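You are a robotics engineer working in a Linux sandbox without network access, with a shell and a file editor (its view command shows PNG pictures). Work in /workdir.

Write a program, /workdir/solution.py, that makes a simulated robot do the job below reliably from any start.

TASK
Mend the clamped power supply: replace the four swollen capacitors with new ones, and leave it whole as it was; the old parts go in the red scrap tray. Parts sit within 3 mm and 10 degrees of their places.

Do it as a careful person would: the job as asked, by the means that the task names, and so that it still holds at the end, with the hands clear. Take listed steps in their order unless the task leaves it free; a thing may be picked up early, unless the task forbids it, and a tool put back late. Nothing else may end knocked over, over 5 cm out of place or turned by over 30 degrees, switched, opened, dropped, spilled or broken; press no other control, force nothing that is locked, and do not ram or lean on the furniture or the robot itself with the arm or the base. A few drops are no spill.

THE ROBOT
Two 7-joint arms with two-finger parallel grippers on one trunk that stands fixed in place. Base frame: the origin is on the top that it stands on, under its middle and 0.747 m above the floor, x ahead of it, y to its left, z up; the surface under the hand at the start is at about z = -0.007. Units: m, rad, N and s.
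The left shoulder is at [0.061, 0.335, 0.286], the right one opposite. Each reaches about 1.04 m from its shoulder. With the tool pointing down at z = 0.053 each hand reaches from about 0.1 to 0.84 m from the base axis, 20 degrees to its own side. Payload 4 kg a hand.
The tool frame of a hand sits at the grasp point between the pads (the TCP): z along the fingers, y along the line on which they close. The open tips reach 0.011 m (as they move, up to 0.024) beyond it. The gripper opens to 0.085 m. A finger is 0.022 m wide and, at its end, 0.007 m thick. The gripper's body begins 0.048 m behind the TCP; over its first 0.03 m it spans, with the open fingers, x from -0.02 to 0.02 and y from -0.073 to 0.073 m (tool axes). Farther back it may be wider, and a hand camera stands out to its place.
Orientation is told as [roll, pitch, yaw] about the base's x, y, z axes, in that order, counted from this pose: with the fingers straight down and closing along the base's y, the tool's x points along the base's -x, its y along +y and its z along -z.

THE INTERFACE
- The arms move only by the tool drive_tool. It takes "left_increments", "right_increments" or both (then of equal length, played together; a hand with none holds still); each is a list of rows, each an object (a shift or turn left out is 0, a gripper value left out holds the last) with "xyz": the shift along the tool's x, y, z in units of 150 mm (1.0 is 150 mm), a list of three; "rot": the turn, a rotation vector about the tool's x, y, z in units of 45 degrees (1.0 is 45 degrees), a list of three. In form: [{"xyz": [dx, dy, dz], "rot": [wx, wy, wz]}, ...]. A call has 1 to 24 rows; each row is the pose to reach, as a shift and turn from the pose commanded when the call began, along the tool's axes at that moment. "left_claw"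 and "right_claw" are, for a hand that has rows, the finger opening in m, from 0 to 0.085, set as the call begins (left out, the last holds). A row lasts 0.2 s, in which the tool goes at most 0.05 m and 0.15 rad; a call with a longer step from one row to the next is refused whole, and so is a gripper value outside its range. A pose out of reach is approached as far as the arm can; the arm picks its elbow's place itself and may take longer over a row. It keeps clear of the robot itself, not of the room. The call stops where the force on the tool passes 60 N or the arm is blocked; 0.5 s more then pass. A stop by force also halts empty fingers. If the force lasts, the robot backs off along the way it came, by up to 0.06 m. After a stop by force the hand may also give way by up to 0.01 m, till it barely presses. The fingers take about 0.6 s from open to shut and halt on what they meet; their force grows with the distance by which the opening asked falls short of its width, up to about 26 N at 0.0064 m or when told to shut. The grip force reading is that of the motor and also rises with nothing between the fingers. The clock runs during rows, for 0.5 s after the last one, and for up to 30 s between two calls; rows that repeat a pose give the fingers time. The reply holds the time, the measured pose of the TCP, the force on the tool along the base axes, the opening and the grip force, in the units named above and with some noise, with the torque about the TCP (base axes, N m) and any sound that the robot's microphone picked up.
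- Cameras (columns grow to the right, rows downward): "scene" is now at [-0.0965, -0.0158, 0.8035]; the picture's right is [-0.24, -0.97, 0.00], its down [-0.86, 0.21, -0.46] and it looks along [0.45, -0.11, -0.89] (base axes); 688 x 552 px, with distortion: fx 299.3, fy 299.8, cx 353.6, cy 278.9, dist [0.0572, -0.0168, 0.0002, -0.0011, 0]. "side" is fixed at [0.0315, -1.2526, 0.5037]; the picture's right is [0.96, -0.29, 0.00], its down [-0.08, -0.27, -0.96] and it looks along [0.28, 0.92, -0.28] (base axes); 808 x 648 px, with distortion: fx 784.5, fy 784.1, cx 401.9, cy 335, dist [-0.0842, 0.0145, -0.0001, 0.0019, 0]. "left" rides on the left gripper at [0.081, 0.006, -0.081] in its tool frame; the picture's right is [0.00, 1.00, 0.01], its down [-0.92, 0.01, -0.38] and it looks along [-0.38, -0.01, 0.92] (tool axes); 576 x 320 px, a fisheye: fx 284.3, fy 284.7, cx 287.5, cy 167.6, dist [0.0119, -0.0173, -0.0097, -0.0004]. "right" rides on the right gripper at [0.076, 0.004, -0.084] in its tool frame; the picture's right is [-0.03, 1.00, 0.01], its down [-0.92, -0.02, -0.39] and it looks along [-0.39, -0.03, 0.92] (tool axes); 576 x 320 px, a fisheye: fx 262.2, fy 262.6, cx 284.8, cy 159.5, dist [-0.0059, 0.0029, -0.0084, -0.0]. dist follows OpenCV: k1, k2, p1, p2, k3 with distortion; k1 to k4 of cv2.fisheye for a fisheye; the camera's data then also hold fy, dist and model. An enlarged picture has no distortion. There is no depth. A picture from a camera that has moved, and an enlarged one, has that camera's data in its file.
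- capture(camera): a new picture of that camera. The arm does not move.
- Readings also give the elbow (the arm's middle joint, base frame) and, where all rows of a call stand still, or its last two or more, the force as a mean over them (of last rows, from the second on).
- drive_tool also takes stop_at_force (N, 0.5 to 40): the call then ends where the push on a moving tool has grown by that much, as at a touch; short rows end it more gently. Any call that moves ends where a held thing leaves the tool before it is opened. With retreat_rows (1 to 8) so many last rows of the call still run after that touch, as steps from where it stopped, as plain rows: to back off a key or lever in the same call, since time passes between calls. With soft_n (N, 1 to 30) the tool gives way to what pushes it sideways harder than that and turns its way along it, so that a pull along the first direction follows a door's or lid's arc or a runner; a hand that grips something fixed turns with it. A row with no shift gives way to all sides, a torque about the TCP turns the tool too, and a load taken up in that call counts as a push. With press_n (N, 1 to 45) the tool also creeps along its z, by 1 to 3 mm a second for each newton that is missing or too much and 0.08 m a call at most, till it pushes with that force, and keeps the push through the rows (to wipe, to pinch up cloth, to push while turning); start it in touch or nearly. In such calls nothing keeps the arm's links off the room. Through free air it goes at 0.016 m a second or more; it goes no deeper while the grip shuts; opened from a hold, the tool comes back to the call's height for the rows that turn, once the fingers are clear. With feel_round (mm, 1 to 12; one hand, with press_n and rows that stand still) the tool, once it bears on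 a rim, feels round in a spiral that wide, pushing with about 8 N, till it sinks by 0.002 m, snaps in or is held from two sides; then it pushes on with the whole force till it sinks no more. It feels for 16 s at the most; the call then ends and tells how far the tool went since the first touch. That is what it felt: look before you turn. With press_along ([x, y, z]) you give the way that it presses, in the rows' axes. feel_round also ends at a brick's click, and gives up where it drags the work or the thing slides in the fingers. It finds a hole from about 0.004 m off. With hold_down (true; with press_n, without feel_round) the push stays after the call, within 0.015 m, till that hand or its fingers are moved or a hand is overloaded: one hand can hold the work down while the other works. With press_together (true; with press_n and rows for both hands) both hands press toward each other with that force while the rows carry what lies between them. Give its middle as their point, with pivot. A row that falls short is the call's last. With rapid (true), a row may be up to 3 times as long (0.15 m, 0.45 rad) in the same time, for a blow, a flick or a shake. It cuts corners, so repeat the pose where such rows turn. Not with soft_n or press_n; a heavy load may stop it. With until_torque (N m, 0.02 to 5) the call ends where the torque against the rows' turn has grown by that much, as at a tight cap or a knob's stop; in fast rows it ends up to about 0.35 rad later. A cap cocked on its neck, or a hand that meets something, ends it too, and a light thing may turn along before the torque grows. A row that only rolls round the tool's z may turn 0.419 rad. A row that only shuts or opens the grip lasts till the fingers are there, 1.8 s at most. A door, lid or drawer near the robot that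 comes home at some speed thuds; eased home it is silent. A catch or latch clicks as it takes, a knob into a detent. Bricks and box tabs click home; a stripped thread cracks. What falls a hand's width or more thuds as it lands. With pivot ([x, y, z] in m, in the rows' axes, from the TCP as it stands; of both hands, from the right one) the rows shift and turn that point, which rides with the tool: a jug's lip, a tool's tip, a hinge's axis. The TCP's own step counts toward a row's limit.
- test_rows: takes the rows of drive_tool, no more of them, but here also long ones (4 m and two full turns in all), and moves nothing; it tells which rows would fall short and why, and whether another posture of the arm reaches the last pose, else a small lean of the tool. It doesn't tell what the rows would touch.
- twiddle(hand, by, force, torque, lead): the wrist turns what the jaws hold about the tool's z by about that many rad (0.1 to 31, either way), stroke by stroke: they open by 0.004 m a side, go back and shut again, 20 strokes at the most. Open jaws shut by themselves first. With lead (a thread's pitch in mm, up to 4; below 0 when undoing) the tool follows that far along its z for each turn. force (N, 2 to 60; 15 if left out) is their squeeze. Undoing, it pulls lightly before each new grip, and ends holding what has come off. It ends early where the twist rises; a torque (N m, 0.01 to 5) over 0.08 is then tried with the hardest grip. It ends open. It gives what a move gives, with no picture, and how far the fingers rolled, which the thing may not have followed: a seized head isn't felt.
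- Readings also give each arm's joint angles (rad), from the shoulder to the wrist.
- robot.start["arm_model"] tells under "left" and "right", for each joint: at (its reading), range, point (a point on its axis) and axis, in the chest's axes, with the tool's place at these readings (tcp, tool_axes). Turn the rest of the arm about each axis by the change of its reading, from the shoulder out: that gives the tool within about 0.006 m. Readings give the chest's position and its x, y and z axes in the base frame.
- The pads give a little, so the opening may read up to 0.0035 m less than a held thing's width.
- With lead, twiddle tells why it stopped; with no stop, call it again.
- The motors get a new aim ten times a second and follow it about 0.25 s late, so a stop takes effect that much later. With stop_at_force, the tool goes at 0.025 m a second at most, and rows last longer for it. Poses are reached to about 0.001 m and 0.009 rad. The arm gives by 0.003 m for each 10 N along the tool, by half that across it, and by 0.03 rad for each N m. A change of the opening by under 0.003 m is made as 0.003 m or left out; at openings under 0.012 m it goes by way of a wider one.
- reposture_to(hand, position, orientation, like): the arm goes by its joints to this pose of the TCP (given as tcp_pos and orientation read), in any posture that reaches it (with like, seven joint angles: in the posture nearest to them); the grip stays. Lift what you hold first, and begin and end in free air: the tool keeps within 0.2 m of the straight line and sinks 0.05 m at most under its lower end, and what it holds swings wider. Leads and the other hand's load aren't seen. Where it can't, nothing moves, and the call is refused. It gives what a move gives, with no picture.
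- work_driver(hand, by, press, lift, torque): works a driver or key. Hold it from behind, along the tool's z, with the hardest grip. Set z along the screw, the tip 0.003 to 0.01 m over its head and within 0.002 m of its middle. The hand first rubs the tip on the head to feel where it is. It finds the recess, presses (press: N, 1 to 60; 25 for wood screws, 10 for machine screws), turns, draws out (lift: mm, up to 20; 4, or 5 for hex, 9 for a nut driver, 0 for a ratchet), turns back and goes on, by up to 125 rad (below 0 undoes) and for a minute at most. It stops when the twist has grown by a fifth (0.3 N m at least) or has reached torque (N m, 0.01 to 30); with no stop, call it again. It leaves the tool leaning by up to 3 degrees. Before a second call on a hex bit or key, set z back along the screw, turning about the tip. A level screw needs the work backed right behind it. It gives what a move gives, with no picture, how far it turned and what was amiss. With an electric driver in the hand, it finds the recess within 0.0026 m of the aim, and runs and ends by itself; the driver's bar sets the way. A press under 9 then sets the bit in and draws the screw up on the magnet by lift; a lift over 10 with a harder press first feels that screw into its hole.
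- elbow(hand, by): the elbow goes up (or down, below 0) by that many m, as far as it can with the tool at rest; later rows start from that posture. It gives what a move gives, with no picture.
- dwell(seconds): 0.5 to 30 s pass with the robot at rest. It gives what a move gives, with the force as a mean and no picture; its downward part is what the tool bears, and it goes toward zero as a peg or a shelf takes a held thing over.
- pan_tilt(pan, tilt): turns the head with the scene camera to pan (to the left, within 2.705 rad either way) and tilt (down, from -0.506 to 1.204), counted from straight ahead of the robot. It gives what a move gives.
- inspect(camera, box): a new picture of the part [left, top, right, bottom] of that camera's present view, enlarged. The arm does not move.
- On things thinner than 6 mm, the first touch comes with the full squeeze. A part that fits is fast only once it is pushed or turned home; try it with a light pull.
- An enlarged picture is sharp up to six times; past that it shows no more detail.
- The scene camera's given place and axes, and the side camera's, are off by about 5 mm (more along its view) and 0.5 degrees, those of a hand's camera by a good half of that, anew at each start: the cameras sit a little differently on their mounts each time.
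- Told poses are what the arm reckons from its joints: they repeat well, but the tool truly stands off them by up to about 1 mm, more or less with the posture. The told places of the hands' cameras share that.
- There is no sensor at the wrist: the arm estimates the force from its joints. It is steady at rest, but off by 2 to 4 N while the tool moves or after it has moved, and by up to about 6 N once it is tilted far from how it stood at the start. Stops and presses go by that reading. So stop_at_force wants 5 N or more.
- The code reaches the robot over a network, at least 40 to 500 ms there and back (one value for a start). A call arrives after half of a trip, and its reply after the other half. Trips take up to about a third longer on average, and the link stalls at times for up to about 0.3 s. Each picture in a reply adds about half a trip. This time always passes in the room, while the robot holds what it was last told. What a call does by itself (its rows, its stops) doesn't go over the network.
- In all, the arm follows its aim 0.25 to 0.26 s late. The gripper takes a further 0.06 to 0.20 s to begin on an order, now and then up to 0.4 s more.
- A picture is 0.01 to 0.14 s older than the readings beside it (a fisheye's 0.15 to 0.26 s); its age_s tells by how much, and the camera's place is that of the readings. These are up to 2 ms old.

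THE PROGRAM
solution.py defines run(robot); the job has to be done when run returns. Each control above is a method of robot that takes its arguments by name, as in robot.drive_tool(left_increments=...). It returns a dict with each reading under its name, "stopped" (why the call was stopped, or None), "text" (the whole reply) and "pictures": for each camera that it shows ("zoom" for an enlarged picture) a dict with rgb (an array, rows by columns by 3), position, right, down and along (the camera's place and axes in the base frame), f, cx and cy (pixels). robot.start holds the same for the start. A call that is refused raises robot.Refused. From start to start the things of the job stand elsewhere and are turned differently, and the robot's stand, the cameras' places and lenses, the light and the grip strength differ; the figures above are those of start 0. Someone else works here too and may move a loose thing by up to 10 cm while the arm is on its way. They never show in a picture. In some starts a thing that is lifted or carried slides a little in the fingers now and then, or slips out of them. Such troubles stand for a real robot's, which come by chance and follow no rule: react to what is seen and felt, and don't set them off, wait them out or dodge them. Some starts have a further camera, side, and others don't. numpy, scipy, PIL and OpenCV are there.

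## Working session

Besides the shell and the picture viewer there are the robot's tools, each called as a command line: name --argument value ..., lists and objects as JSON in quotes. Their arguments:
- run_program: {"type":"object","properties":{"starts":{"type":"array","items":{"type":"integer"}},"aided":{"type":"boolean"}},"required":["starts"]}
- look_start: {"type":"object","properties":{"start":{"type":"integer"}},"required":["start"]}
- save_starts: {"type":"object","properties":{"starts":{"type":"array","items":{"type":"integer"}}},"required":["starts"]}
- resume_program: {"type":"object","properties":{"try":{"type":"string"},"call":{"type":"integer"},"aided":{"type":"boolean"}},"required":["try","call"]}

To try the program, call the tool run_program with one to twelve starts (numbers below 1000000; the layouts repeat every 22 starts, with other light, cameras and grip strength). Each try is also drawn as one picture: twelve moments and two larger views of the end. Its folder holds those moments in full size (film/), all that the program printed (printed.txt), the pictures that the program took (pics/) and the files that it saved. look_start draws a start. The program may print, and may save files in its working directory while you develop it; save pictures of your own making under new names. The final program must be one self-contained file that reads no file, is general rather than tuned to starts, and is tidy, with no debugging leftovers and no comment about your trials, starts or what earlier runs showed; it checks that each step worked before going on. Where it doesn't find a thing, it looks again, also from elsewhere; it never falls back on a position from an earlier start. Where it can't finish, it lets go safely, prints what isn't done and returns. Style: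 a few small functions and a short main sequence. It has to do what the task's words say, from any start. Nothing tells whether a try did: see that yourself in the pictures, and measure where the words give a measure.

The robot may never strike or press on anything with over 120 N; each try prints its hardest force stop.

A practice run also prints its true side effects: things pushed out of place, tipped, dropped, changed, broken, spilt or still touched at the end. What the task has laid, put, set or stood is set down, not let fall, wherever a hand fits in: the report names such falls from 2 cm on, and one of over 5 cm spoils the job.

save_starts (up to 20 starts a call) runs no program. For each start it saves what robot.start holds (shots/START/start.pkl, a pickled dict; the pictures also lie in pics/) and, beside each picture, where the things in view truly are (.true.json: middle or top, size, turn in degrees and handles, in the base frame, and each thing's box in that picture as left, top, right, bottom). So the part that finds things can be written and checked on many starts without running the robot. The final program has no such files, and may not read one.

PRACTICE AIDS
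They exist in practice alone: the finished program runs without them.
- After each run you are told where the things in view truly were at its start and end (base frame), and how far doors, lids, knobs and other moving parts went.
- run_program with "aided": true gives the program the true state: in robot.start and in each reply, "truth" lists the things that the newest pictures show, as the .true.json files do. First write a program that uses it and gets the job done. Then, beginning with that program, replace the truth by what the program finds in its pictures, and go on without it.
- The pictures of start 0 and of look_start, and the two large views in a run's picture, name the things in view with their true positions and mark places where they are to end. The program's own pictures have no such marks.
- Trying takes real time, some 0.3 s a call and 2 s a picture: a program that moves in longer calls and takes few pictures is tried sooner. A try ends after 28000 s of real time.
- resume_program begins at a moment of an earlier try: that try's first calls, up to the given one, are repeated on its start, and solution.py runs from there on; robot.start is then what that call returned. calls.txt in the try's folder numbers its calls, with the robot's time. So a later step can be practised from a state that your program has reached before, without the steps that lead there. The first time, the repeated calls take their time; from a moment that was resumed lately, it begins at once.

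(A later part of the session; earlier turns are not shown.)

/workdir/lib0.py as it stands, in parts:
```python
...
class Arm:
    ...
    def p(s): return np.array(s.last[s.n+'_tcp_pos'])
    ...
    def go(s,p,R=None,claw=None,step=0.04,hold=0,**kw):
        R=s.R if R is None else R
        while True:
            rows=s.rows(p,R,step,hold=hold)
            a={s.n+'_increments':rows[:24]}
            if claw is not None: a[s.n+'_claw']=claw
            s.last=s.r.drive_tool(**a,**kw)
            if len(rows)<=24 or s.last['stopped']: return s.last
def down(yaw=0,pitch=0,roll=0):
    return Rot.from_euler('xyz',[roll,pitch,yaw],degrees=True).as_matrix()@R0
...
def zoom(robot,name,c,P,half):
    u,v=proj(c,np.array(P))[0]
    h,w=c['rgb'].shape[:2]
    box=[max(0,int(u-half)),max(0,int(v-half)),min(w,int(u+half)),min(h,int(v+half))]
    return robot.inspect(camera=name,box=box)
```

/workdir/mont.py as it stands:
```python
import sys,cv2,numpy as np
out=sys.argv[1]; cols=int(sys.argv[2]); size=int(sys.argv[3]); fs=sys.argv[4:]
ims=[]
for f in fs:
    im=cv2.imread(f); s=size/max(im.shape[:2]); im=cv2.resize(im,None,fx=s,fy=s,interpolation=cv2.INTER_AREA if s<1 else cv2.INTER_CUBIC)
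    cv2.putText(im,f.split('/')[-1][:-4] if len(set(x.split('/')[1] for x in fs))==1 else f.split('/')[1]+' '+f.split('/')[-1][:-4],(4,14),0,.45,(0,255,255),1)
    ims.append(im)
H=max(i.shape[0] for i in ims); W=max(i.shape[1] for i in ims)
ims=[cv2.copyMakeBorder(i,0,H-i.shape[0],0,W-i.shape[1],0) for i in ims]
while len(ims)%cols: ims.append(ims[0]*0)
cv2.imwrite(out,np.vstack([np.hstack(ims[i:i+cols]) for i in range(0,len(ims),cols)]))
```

View /workdir/v/a.png

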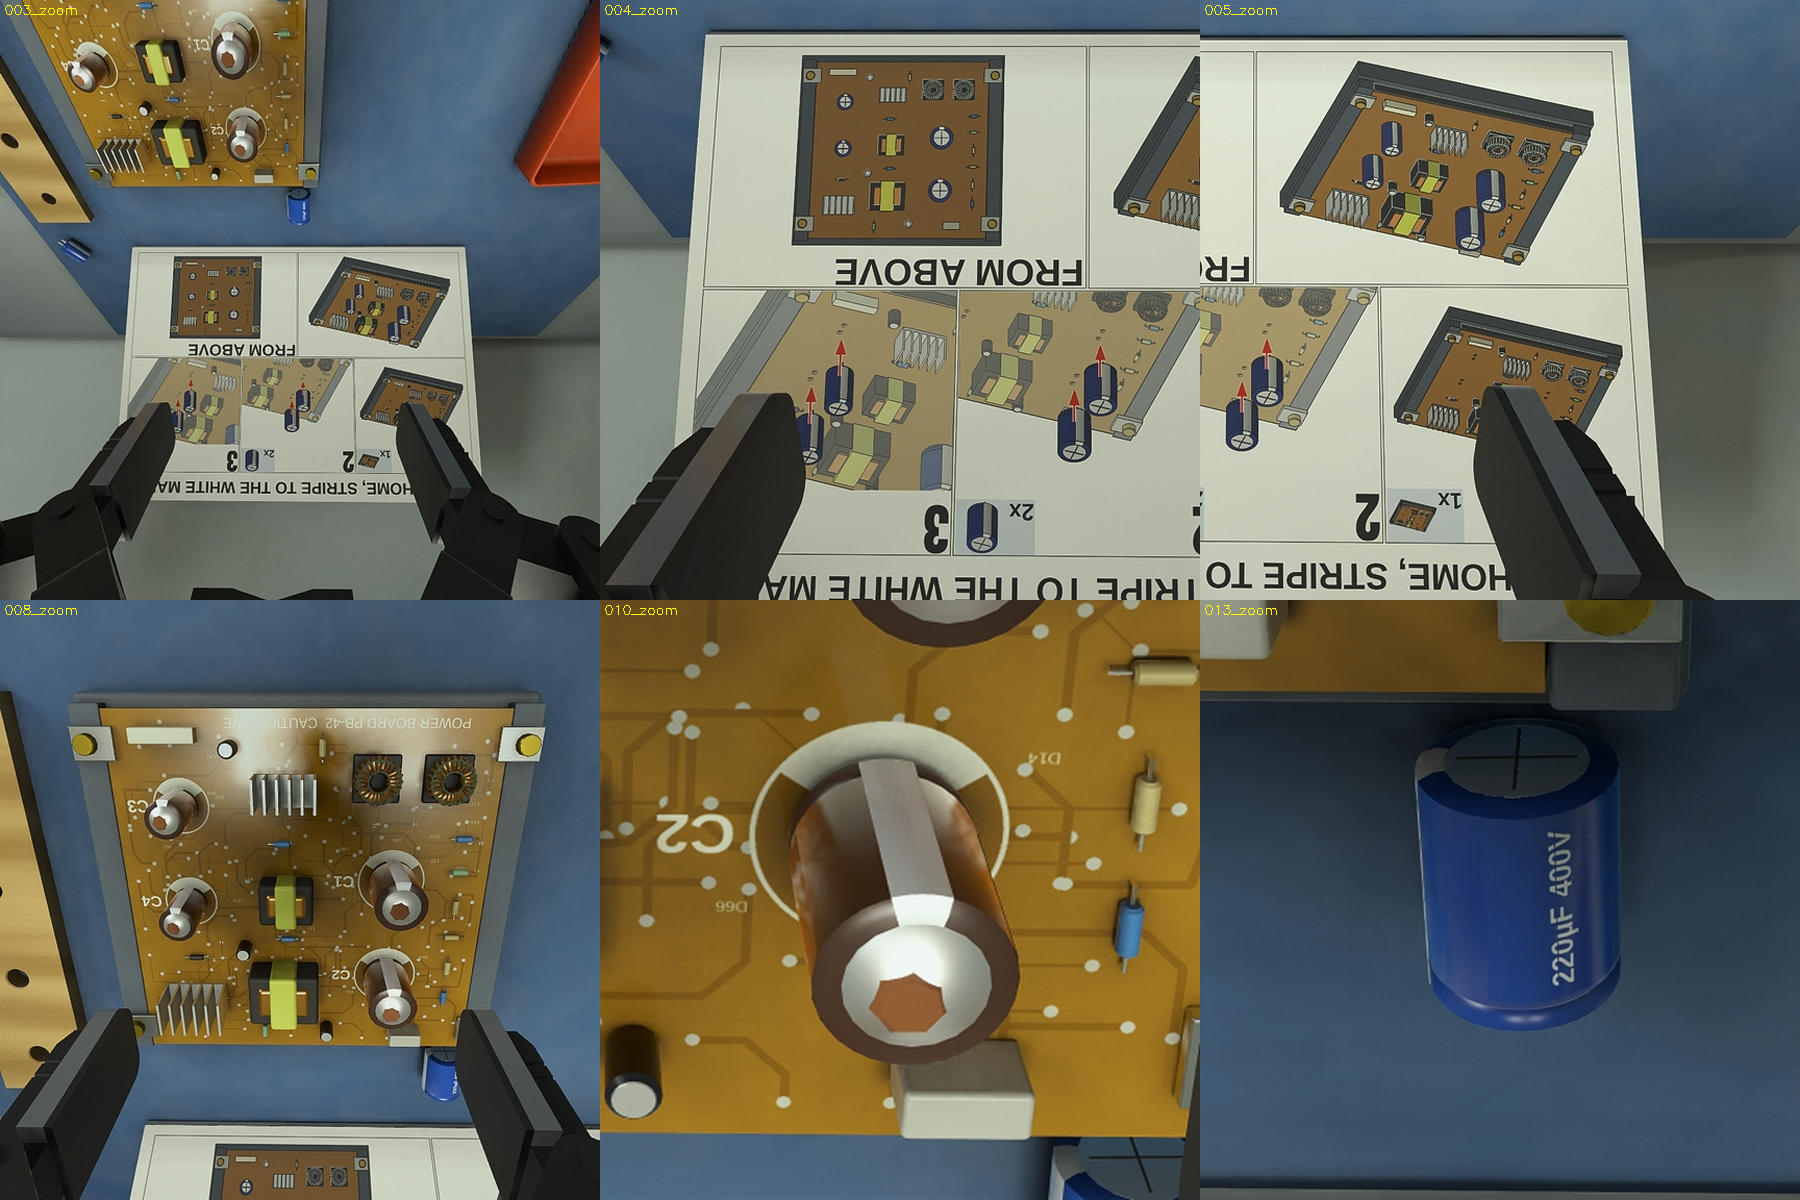

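View /workdir/v/b.png

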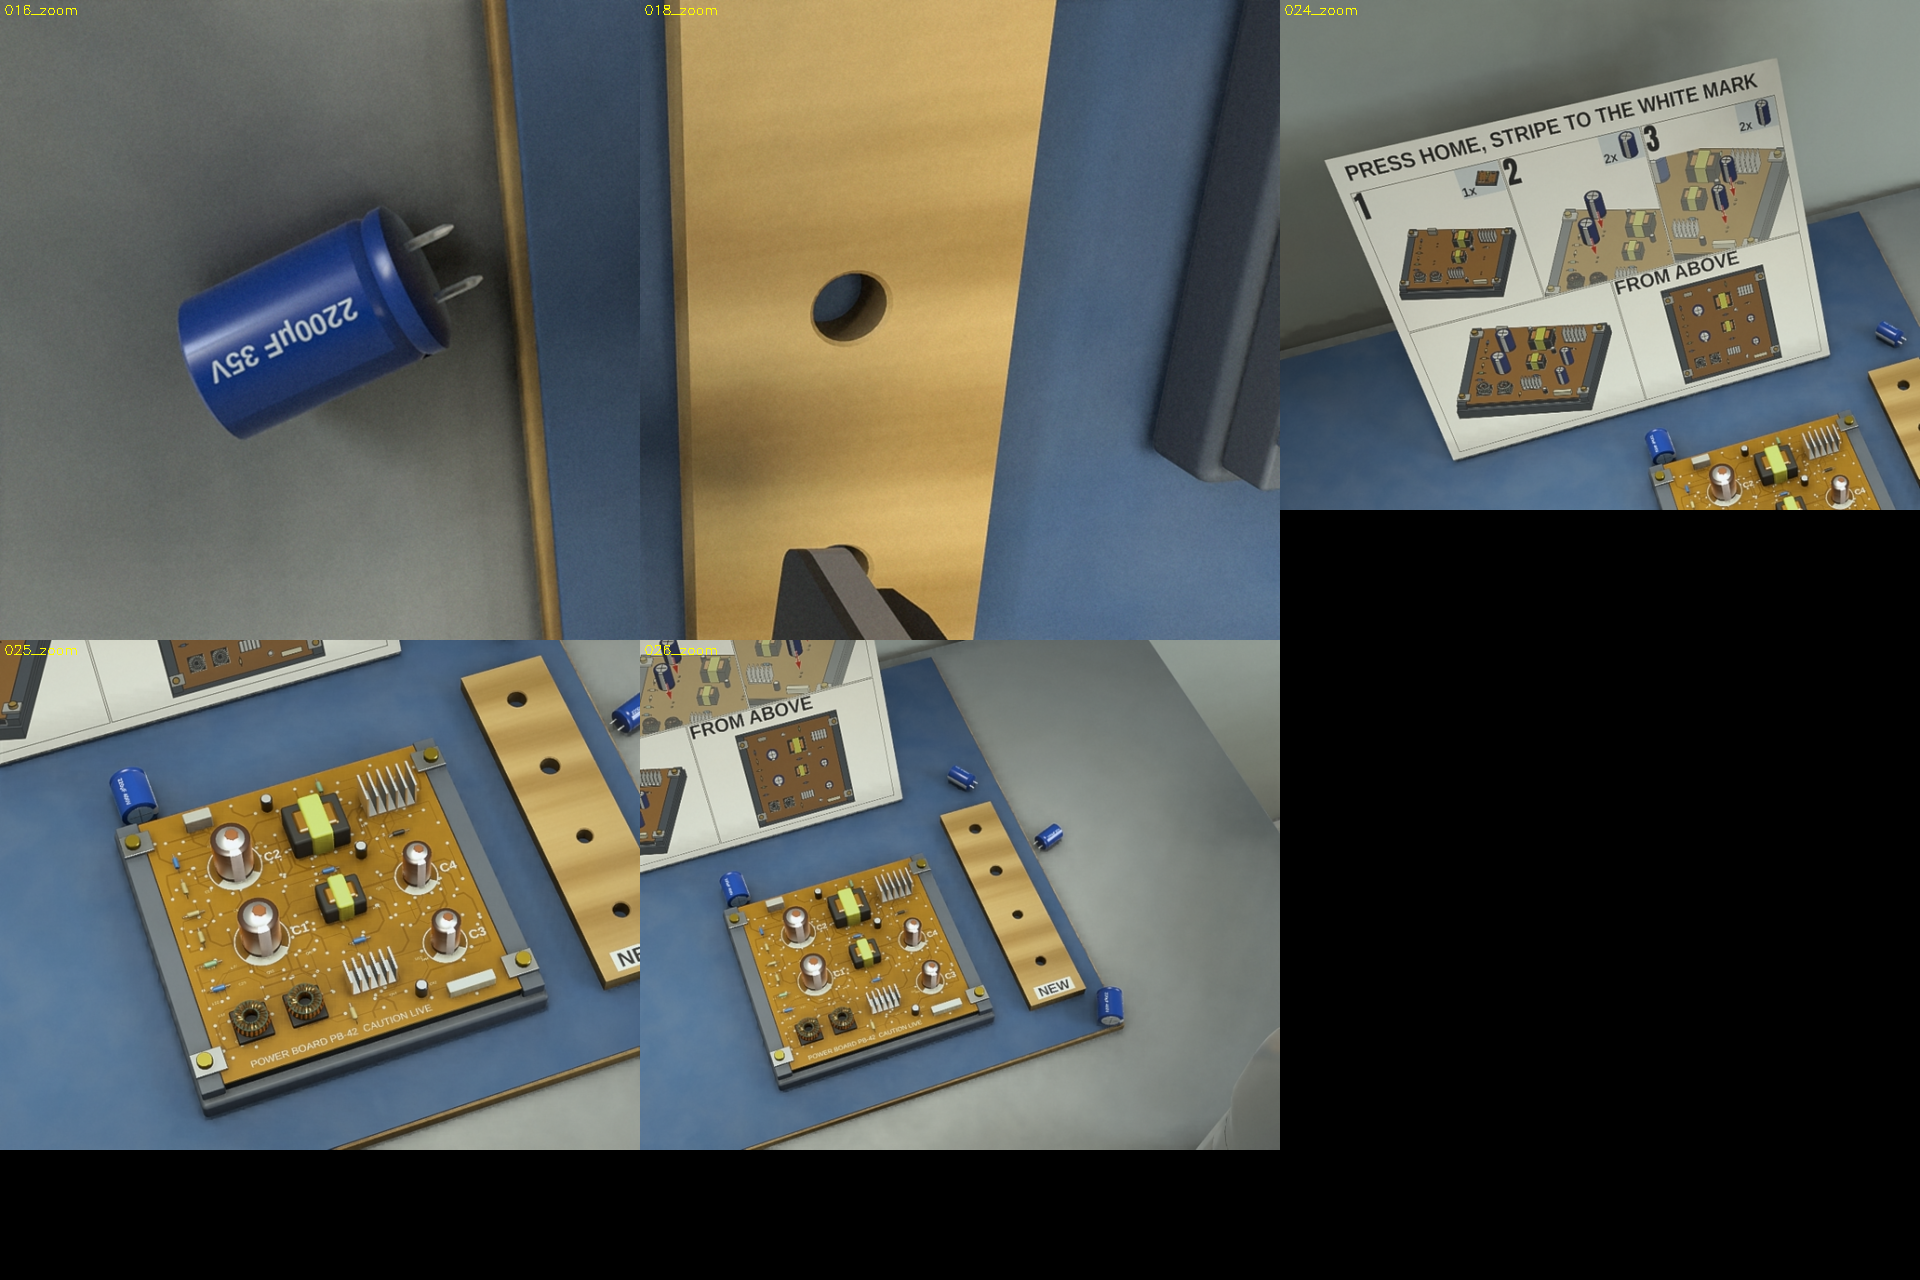

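```bash
cd /workdir; cat lib0.py > solution.py; cat >> solution.py <<'E'
def show(tag,a):
    r=a.last;n=a.n
    extra={k:v for k,v in r.items() if not k.startswith(('left','right','chest','head')) and k not in('text','truth','pictures','time')}
    print(tag,r['time'],r[n+'_tcp_pos'],r[n+'_orientation'],r[n+'_wrist_force'],r[n+'_grip_width'],r[n+'_grip_force'],extra)
def run(robot):
    L=Arm(robot,'left'); R=Arm(robot,'right')
    P=np.array([0.400,-0.037,0.0])
    D=down(6)
    L.go(P+[0,0,0.12],D,claw=0.04); show('above',L)
    c=robot.capture(camera='left')['pictures']['left']
    L.go(P+[0,0,0.061],D,step=.015); show('down',L)
    L.go(P+[0,0,0.061],D,claw=0,hold=2); show('grip',L)
    c=robot.capture(camera='left')['pictures']['left']
    zoom(robot,'left',c,P+[0,0,0.045],60)
    p0=L.p
    for dz in (.002,.004,.006,.008,.010,.012,.016,.02,.03):
        L.go(p0+[0,0,dz],D); show(f'pull {dz}',L)
    c=robot.capture(camera='left')['pictures']['left']
    zoom(robot,'left',c,P+[0,0,0.075],60)
    zoom(robot,'left',c,P+[0,0,0.03],48)
    L.go(p0+[.035,0,0.03],D)
    c=robot.capture(camera='left')['pictures']['left']
    zoom(robot,'left',c,P+[0,0,0.03],48)
    c=robot.capture(camera='side')['pictures']['side']
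    zoom(robot,'side',c,L.p+[0,0,0.08],110)
    for off in ([3,0],[2,0],[0,2],[1.4,0],[0,1.4],[0.8,0],[0,0.8],[0,0]):
        o=np.array(off+[0])*.001
        L.go(p0+o+[0,0,0.012],D); show(f'off {off}',L)
        L.go(p0+o+[0,0,-0.004],D,step=.002,stop_at_force=8); show('  touch',L)
        L.go(p0+o+[0,0,0.02],D,step=.005)
    r=robot.capture(camera='left')
    print([t for t in r['truth'] if 'swollen' in t['name']])
E
```

```text
(no output)
```

run_program --starts '[0]' --aided true

```text
start 0: the program ran to its end; ended at 53 s after 48 calls; force stops 0; side effects: pb old2 is still touched; picture: runs/004_start0/film.png
truly, at the start (base frame, m): new capacitor middle [0.476, 0.014, 0.015], turned 108.0 degrees; new capacitor middle [0.264, -0.302, 0.015], turned 77.0 degrees; new capacitor middle [0.47, -0.31, 0.001], turned -63.0 degrees; new capacitor middle [0.558, -0.245, 0.012], turned 155.0 degrees; swollen capacitor middle [0.347, -0.043, 0.041], turned -84.0 degrees; swollen capacitor middle [0.4, -0.037, 0.041], turned -84.0 degrees; swollen capacitor middle [0.32, -0.145, 0.039], turned -84.0 degrees; swollen capacitor middle [0.368, -0.14, 0.039], turned -84.0 degrees; red scrap tray top [0.34, 0.264, 0.008], turned 99.0 degrees; capacitor leaflet middle [0.62, 0.027, 0.127], turned -84.0 degrees; blue job board middle [0.464, 0.058, 0.004], turned -84.0 degrees; red scrap tray middle [0.34, 0.264, 0.022], turned 99.0 degrees; clamped power supply middle [0.362, -0.083, 0.026], turned -84.0 degrees
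truly, at the end (base frame, m): new capacitor middle [0.476, 0.015, 0.015], turned 97.0 degrees; new capacitor middle [0.264, -0.301, 0.015], turned 73.0 degrees; new capacitor middle [0.47, -0.31, 0.001], turned -63.0 degrees; new capacitor middle [0.557, -0.244, 0.012], turned 129.0 degrees; swollen capacitor middle [0.347, -0.042, 0.041], turned -84.0 degrees; swollen capacitor middle [0.401, -0.037, 0.062], turned -84.0 degrees; swollen capacitor middle [0.32, -0.145, 0.039], turned -84.0 degrees; swollen capacitor middle [0.368, -0.14, 0.039], turned -84.0 degrees; red scrap tray top [0.34, 0.264, 0.008], turned 99.0 degrees; clamped power supply middle [0.362, -0.083, 0.026], turned -84.0 degrees; blue job board middle [0.464, 0.058, 0.004], turned -84.0 degrees; capacitor leaflet middle [0.62, 0.027, 0.127], turned -84.0 degrees; red scrap tray middle [0.34, 0.264, 0.022], turned 99.0 degrees
much as was asked; the commanded pose now lies on the row's line, as far along as the tool got", 'stopped in row 5 (left hand)': "the force on the tool changed by as much as was asked; the commanded pose now lies on the row's line, as far along as the tool got"}
off [0.8, 0] 39.4 [0.4006, -0.0373, 0.0741] [0.003, -0.005, 0.101] [1.1, 0.3, -0.8] 0.0232 25.7 {'stopped': None}
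  touch 41.7 [0.401, -0.0369, 0.0667] [0.002, -0.005, 0.103] [1.9, -1.1, -1.1] 0.0232 25.2 {'stopped': "stopped in row 8 (left hand): the force on the tool changed by as much as was asked; the commanded pose now lies on the row's line, as far along as the tool got", 'stopped in row 8 (left hand)': "the force on the tool changed by as much as was asked; the commanded pose now lies on the row's line, as far along as the tool got"}
off [0, 0.8] 44.1 [0.3999, -0.0357, 0.074] [0.002, -0.005, 0.111] [0.6, -1.3, 0.1] 0.0232 25.8 {'stopped': None}
  touch 46.2 [0.4005, -0.0366, 0.0662] [-0.007, -0.002, 0.105] [0.4, -1.5, 2.5] 0.0232 25.1 {'stopped': "stopped in row 7 (left hand): the force on the tool changed by as much as was asked; the commanded pose now lies on the row's line, as far along as the tool got", 'stopped in row 7 (left hand)': "the force on the tool changed by as much as was asked; the commanded pose now lies on the row's line, as far along as the tool got"}
off [0, 0] 48.6 [0.3999, -0.0367, 0.0731] [-0.003, 0.005, 0.105] [1.5, -1.1, -1.7] 0.0232 26.0 {'stopped': None}
  touch 51.0 [0.4, -0.0373, 0.0646] [0.005, 0.0, 0.105] [0.9, -0.3, 0.8] 0.0232 26.0 {'stopped': "stopped in row 8 (left hand): the force on the tool changed by as much as was asked; the commanded pose now lies on the row's line, as far along as the tool got", 'stopped in row 8 (left hand)': "the force on the tool changed by as much as was asked; the commanded pose now lies on the row's line, as far along as the tool got"}
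[{'name': 'swollen capacitor', 'centre': [0.347, -0.042, 0.041], 'size': [0.023, 0.023, 0.038], 'yaw': -84.0, 'tilt': 0, 'foot_top_z': [0.022, 0.061]}, {'name': 'swollen capacitor', 'centre': [0.401, -0.037, 0.062], 'size': [0.023, 0.023, 0.038], 'yaw': -84.0, 'tilt': 0, 'foot_top_z': [0.043, 0.081]}, {'name': 'swollen capacitor', 'centre': [0.32, -0.145, 0.039], 'size': [0.017, 0.017, 0.034], 'yaw': -84.0, 'tilt': 0, 'foot_top_z': [0.022, 0.056]}, {'name': 'swollen capacitor', 'centre': [0.368, -0.14, 0.039], 'size': [0.017, 0.017, 0.034], 'yaw': -84.0, 'tilt': 0, 'foot_top_z': [0.022, 0.056]}]
```

```bash
cd /workdir; cut -c1-150 runs/004_start0/printed.txt; python3 mont.py v/a.png 3 600 runs/004_start0/pics/*zoom.png $(ls runs/004_start0/pics/*left.png | sed -n 3p)
```

```text
above 2.0 [0.3994, -0.037, 0.1195] [0.002, 0.002, 0.101] [0.3, -0.3, -0.9] 0.0403 0.0 {'stopped': None}
down 3.8 [0.4004, -0.0371, 0.061] [0.0, -0.005, 0.11] [0.7, -1.8, 0.3] 0.0403 0.1 {'stopped': None}
grip 5.1 [0.4002, -0.037, 0.0621] [-0.003, 0.001, 0.103] [0.7, -0.4, 0.4] 0.0232 25.2 {'stopped': None}
pull 0.002 6.6 [0.4002, -0.037, 0.0621] [-0.003, 0.001, 0.103] [1.5, -1.3, -4.0] 0.0232 25.7 {'stopped': None}
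pull 0.004 7.4 [0.3998, -0.0373, 0.0674] [0.003, -0.002, 0.103] [-0.9, 0.3, -1.4] 0.0232 25.6 {'stopped': None, 'heard': 'pop'}
pull 0.006 8.3 [0.4003, -0.0372, 0.0682] [0.005, -0.002, 0.103] [-1.0, 0.6, -0.6] 0.0232 26.3 {'stopped': None}
pull 0.008 9.2 [0.4003, -0.0367, 0.0698] [-0.003, 0.002, 0.112] [0.5, -0.4, -0.6] 0.0232 25.9 {'stopped': None}
pull 0.01 10.1 [0.4005, -0.0367, 0.0719] [-0.003, 0.001, 0.103] [-1.0, -0.5, -0.9] 0.0232 25.8 {'stopped': None}
pull 0.012 11.0 [0.4006, -0.0372, 0.0746] [-0.003, 0.001, 0.103] [-0.1, -1.5, -0.8] 0.0232 26.5 {'stopped': None}
pull 0.016 11.9 [0.3996, -0.0371, 0.0784] [0.003, -0.002, 0.103] [1.4, -2.1, -0.7] 0.0232 25.7 {'stopped': None}
pull 0.02 12.8 [0.4004, -0.0373, 0.0819] [0.003, -0.002, 0.103] [0.6, -1.0, -1.2] 0.0232 25.4 {'stopped': None}
pull 0.03 13.7 [0.4, -0.0366, 0.0923] [-0.003, 0.002, 0.112] [0.7, -1.7, -0.8] 0.0232 25.9 {'stopped': None}
off [3, 0] 18.0 [0.404, -0.0373, 0.0749] [0.002, -0.003, 0.112] [0.9, -1.0, -1.2] 0.0232 26.1 {'stopped': None}
  touch 20.2 [0.4033, -0.037, 0.0673] [-0.005, 0.0, 0.101] [-1.1, 0.7, -0.9] 0.0232 26.2 {'stopped': "stopped in row 8 (left hand): the force on the t
off [2, 0] 22.4 [0.4027, -0.0375, 0.0736] [0.005, 0.005, 0.101] [0.8, -0.6, -1.7] 0.0232 25.7 {'stopped': None}
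  touch 24.2 [0.4017, -0.0371, 0.068] [0.002, 0.003, 0.102] [0.2, -1.0, 0.7] 0.0232 26.0 {'stopped': "stopped in row 5 (left hand): the force on the t
off [0, 2] 26.4 [0.4008, -0.0354, 0.0748] [0.0, 0.002, 0.101] [0.3, -0.7, -1.1] 0.0232 26.1 {'stopped': None}
  touch 28.6 [0.4003, -0.0348, 0.0671] [0.002, 0.003, 0.101] [1.0, -0.7, -1.1] 0.0232 25.9 {'stopped': "stopped in row 8 (left hand): the force on the
off [1.4, 0] 31.0 [0.4018, -0.0372, 0.0735] [-0.004, -0.007, 0.1] [0.7, 0.0, 0.6] 0.0232 26.0 {'stopped': None}
  touch 33.2 [0.4017, -0.037, 0.0672] [0.002, 0.004, 0.101] [0.2, 0.5, 0.0] 0.0232 25.9 {'stopped': "stopped in row 7 (left hand): the force on the to
off [0, 1.4] 35.5 [0.4005, -0.0351, 0.0737] [-0.004, -0.005, 0.099] [0.6, -0.5, 0.3] 0.0232 25.8 {'stopped': None}
  touch 37.2 [0.4004, -0.0367, 0.0677] [-0.005, -0.002, 0.101] [1.6, -2.8, 0.1] 0.0232 26.1 {'stopped': "stopped in row 5 (left hand): the force on th
off [0.8, 0] 39.4 [0.4006, -0.0373, 0.0741] [0.003, -0.005, 0.101] [1.1, 0.3, -0.8] 0.0232 25.7 {'stopped': None}
  touch 41.7 [0.401, -0.0369, 0.0667] [0.002, -0.005, 0.103] [1.9, -1.1, -1.1] 0.0232 25.2 {'stopped': "stopped in row 8 (left hand): the force on the
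off [0, 0.8] 44.1 [0.3999, -0.0357, 0.074] [0.002, -0.005, 0.111] [0.6, -1.3, 0.1] 0.0232 25.8 {'stopped': None}
  touch 46.2 [0.4005, -0.0366, 0.0662] [-0.007, -0.002, 0.105] [0.4, -1.5, 2.5] 0.0232 25.1 {'stopped': "stopped in row 7 (left hand): the force on th
off [0, 0] 48.6 [0.3999, -0.0367, 0.0731] [-0.003, 0.005, 0.105] [1.5, -1.1, -1.7] 0.0232 26.0 {'stopped': None}
  touch 51.0 [0.4, -0.0373, 0.0646] [0.005, 0.0, 0.105] [0.9, -0.3, 0.8] 0.0232 26.0 {'stopped': "stopped in row 8 (left hand): the force on the tool 
[{'name': 'swollen capacitor', 'centre': [0.347, -0.042, 0.041], 'size': [0.023, 0.023, 0.038], 'yaw': -84.0, 'tilt': 0, 'foot_top_z': [0.022, 0.061]}
```

View /workdir/v/a.png

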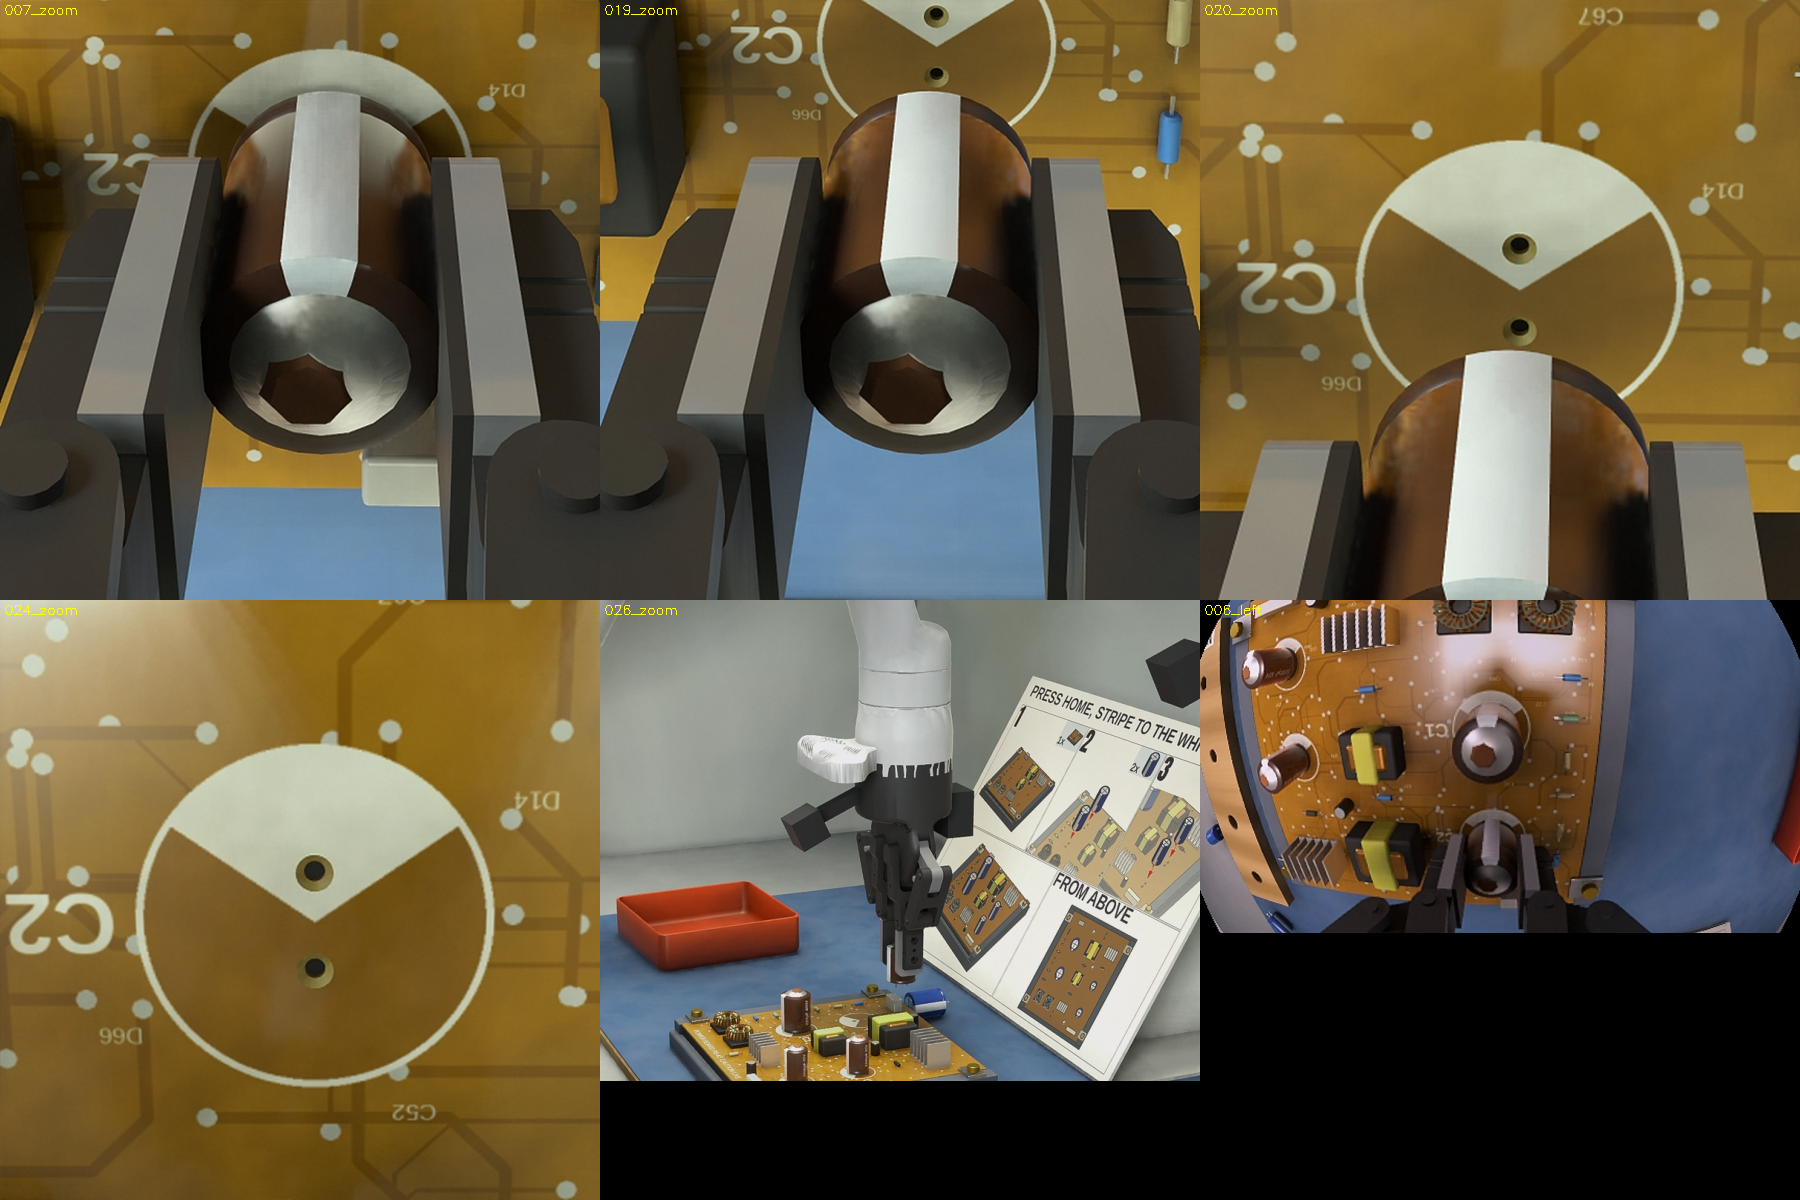

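```bash
cd /workdir; cat > stats.py <<'E'
import json,glob,pickle,sys,os,numpy as np,cv2
def truth(i):
    seen={}
    for f in glob.glob(f'shots/{i}/pics/*.true.json'):
        for t in json.load(open(f))['things']:
            if 'centre' in t: seen[(t['name'],tuple(t['centre']))]=t
    return list(seen.values())
if __name__=='__main__':
  im=np.full((900,1100,3),255,np.uint8)
  px=lambda p:(int(500-p[1]*1000),int(880-p[0]*1000))
  for i in sorted(map(int,os.listdir('shots'))):
    T=truth(i); g=lambda n:[t for t in T if t['name'].startswith(n)]
    if not g('clamped'): print(i,'none'); continue
    b=g('clamped')[0]; a=np.radians(b['yaw']); Rm=np.array([[np.cos(a),np.sin(a)],[-np.sin(a),np.cos(a)]])
    s=g('blue')[0]['size'][0]/.72
    seats=sorted([tuple(np.round(Rm@(np.array(t['centre'])-b['centre'])[:2]/s*1000).astype(int).tolist()) for t in g('swollen')])
    print(i,i%22,round(s,3),b['centre'],b['yaw'],g('blue')[0]['yaw'],seats if i<4 else '',{t['yaw']-b['yaw'] for t in g('swollen')},[t['tilt'] for t in g('new')],[t['centre'][:2] for t in g('red')])
    for t in g('new'): cv2.circle(im,px(t['centre']),5,(255,0,0),-1)
    for t in g('red'): cv2.circle(im,px(t['centre']),5,(0,0,255),-1)
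    cv2.circle(im,px(b['centre']),5,(0,160,255),-1)
    for t in g('capacitor l'): cv2.circle(im,px(t['centre']),5,(0,0,0),-1)
  for y in(-.33,.33): cv2.circle(im,px([.06,y]),50,0,2); cv2.circle(im,px([.06,y]),250,0,1)
  cv2.imwrite('v/a.png',cv2.resize(im,None,fx=.7,fy=.7,interpolation=cv2.INTER_AREA))
E
python3 stats.py
```

```text
0 0 0.965 [0.362, -0.083, 0.026] -84.0 -84.0 [(-43, -11), (-43, 44), (59, -50), (59, 0)] {0.0} [90, 90, 90, 90] [[0.34, 0.264]]
1 1 1.008 [0.421, -0.006, 0.033] 176.0 -180.0 [(-44, -12), (-44, 44), (59, -51), (60, -1)] {0.0} [90, 90, 56, 52] [[0.754, -0.053]]
2 2 1.033 [0.391, -0.022, 0.035] -180.0 -180.0 [(-44, 44), (-43, -13), (60, -50), (60, 0)] {0.0} [90, 90, 90, 120] []
3 3 0.996 [0.405, 0.011, 0.031] -163.0 -176.0 [(-44, -12), (-43, 44), (59, -51), (60, 0)] {0.0} [90, 90, 90, 89] []
4 4 1.031 [0.288, -0.163, 0.029] -94.0 -94.0  {0.0} [90, 90, 90, 90] [[0.341, 0.174]]
5 5 1.04 [0.408, -0.005, 0.027] -177.0 -177.0  {0.0} [90, 90, 90, 90] [[0.774, 0.009]]
6 6 0.964 [0.427, -0.056, 0.029] 174.0 177.0  {0.0} [90, 90, 90, 90] []
7 7 1.025 [0.391, -0.006, 0.026] -169.0 -175.0  {0.0} [90, 90, 90, 90] [[0.75, 0.017]]
8 8 0.969 [0.39, -0.013, 0.031] 178.0 -179.0  {0.0} [90, 90, 90, 90] [[0.705, -0.035]]
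9 9 0.975 [0.371, -0.013, 0.033] -177.0 -177.0  {0.0} [90, 90, 90, 90] [[0.687, -0.022]]
10 10 1.001 [0.357, -0.106, 0.033] -86.0 -86.0  {0.0} [90, 90, 90, 90] [[0.334, 0.237]]
11 11 0.962 [0.356, -0.083, 0.029] -86.0 -86.0  {0.0} [90, 90, 90, 90] [[0.332, 0.248]]
12 12 1.003 [0.304, -0.131, 0.028] -92.0 -92.0  {0.0} [90, 90, 90, 90] [[0.339, 0.209]]
13 13 1.001 [0.321, -0.133, 0.032] -86.0 -90.0  {0.0} [90, 90, 90, 0] []
14 14 1.038 [0.35, -0.082, 0.026] -85.0 -85.0  {0.0} [90, 90, 90, 90] []
15 15 1.007 [0.348, -0.125, 0.029] -90.0 -90.0  {0.0} [89, 90, 120, 90] [[0.356, 0.238]]
16 16 1.039 [0.352, -0.121, 0.027] -90.0 -90.0  {0.0} [90, 180, 180, 90] [[0.359, 0.242]]
17 17 1.01 [0.329, -0.149, 0.025] -93.0 -93.0  {0.0} [90, 90, 90, 90] [[0.368, 0.184]]
18 18 0.993 [0.369, -0.039, 0.033] -170.0 180.0  {0.0} [90, 90, 90, 90] [[0.729, -0.033]]
19 19 0.996 [0.346, -0.155, 0.028] -101.0 -93.0  {0.0} [180, 90, 90, 90] [[0.373, 0.178]]
20 20 1.035 [0.36, -0.109, 0.029] -96.0 -89.0  {0.0} [90, 91, 90, 90] [[0.357, 0.241]]
22 0 0.965 [0.362, -0.083, 0.026] -84.0 -84.0  {0.0} [90, 90, 90, 90] [[0.34, 0.264]]
23 1 1.008 [0.421, -0.006, 0.033] 176.0 -180.0  {0.0} [90, 90, 56, 52] []
24 2 1.033 [0.391, -0.022, 0.035] -180.0 -180.0  {0.0} [90, 90, 90, 120] [[0.738, -0.05]]
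25 3 0.996 [0.405, 0.012, 0.031] -163.0 -176.0  {0.0} [90, 90, 90, 89] []
26 4 1.031 [0.288, -0.163, 0.029] -94.0 -94.0  {0.0} [90, 90, 90, 90] [[0.341, 0.174]]
27 5 1.04 [0.408, -0.005, 0.027] -177.0 -177.0  {0.0} [90, 90, 90, 90] [[0.774, 0.009]]
28 6 0.964 [0.427, -0.055, 0.029] 174.0 177.0  {0.0} [90, 90, 90, 90] [[0.735, -0.089]]
29 7 1.025 [0.391, -0.006, 0.026] -169.0 -175.0  {0.0} [90, 90, 90, 90] [[0.75, 0.017]]
30 8 0.969 [0.39, -0.013, 0.031] 178.0 -179.0  {0.0} [90, 90, 90, 90] [[0.705, -0.035]]
31 9 0.975 [0.371, -0.013, 0.033] -177.0 -177.0  {0.0} [90, 90, 90, 90] [[0.687, -0.022]]
32 10 1.001 [0.357, -0.106, 0.033] -86.0 -86.0  {0.0} [90, 90, 90, 90] [[0.334, 0.237]]
33 11 0.962 [0.356, -0.083, 0.029] -86.0 -86.0  {0.0} [90, 90, 90, 90] [[0.332, 0.248]]
34 12 1.003 [0.304, -0.131, 0.028] -92.0 -92.0  {0.0} [90, 90, 90, 90] []
35 13 1.001 [0.321, -0.133, 0.032] -86.0 -90.0  {0.0} [90, 90, 90, 0] []
36 14 1.038 [0.35, -0.082, 0.026] -85.0 -85.0  {0.0} [90, 90, 90, 90] [[0.34, 0.292]]
37 15 1.007 [0.348, -0.125, 0.029] -90.0 -90.0  {0.0} [89, 90, 120, 90] [[0.356, 0.238]]
38 16 1.039 [0.352, -0.121, 0.027] -90.0 -90.0  {0.0} [90, 180, 180, 90] [[0.359, 0.242]]
39 17 1.01 [0.329, -0.149, 0.025] -93.0 -93.0  {0.0} [90, 90, 90, 90] [[0.368, 0.184]]
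```

View /workdir/v/a.png

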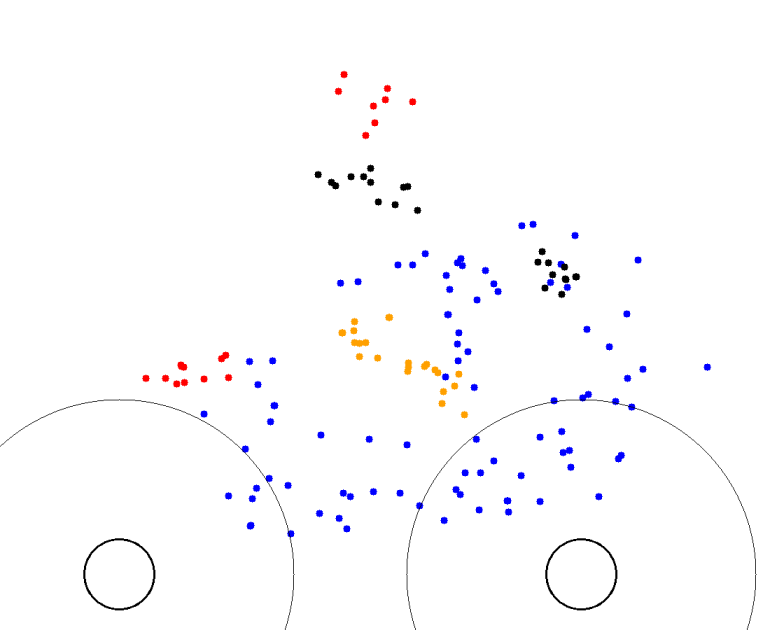

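```bash
cd /workdir; python3 mont.py v/a.png 3 640 shots/{1,2,9,16,18,15}/pics/000_side.png; ls shots/*/pics/000_side.png | wc -l
```

```text
39
```

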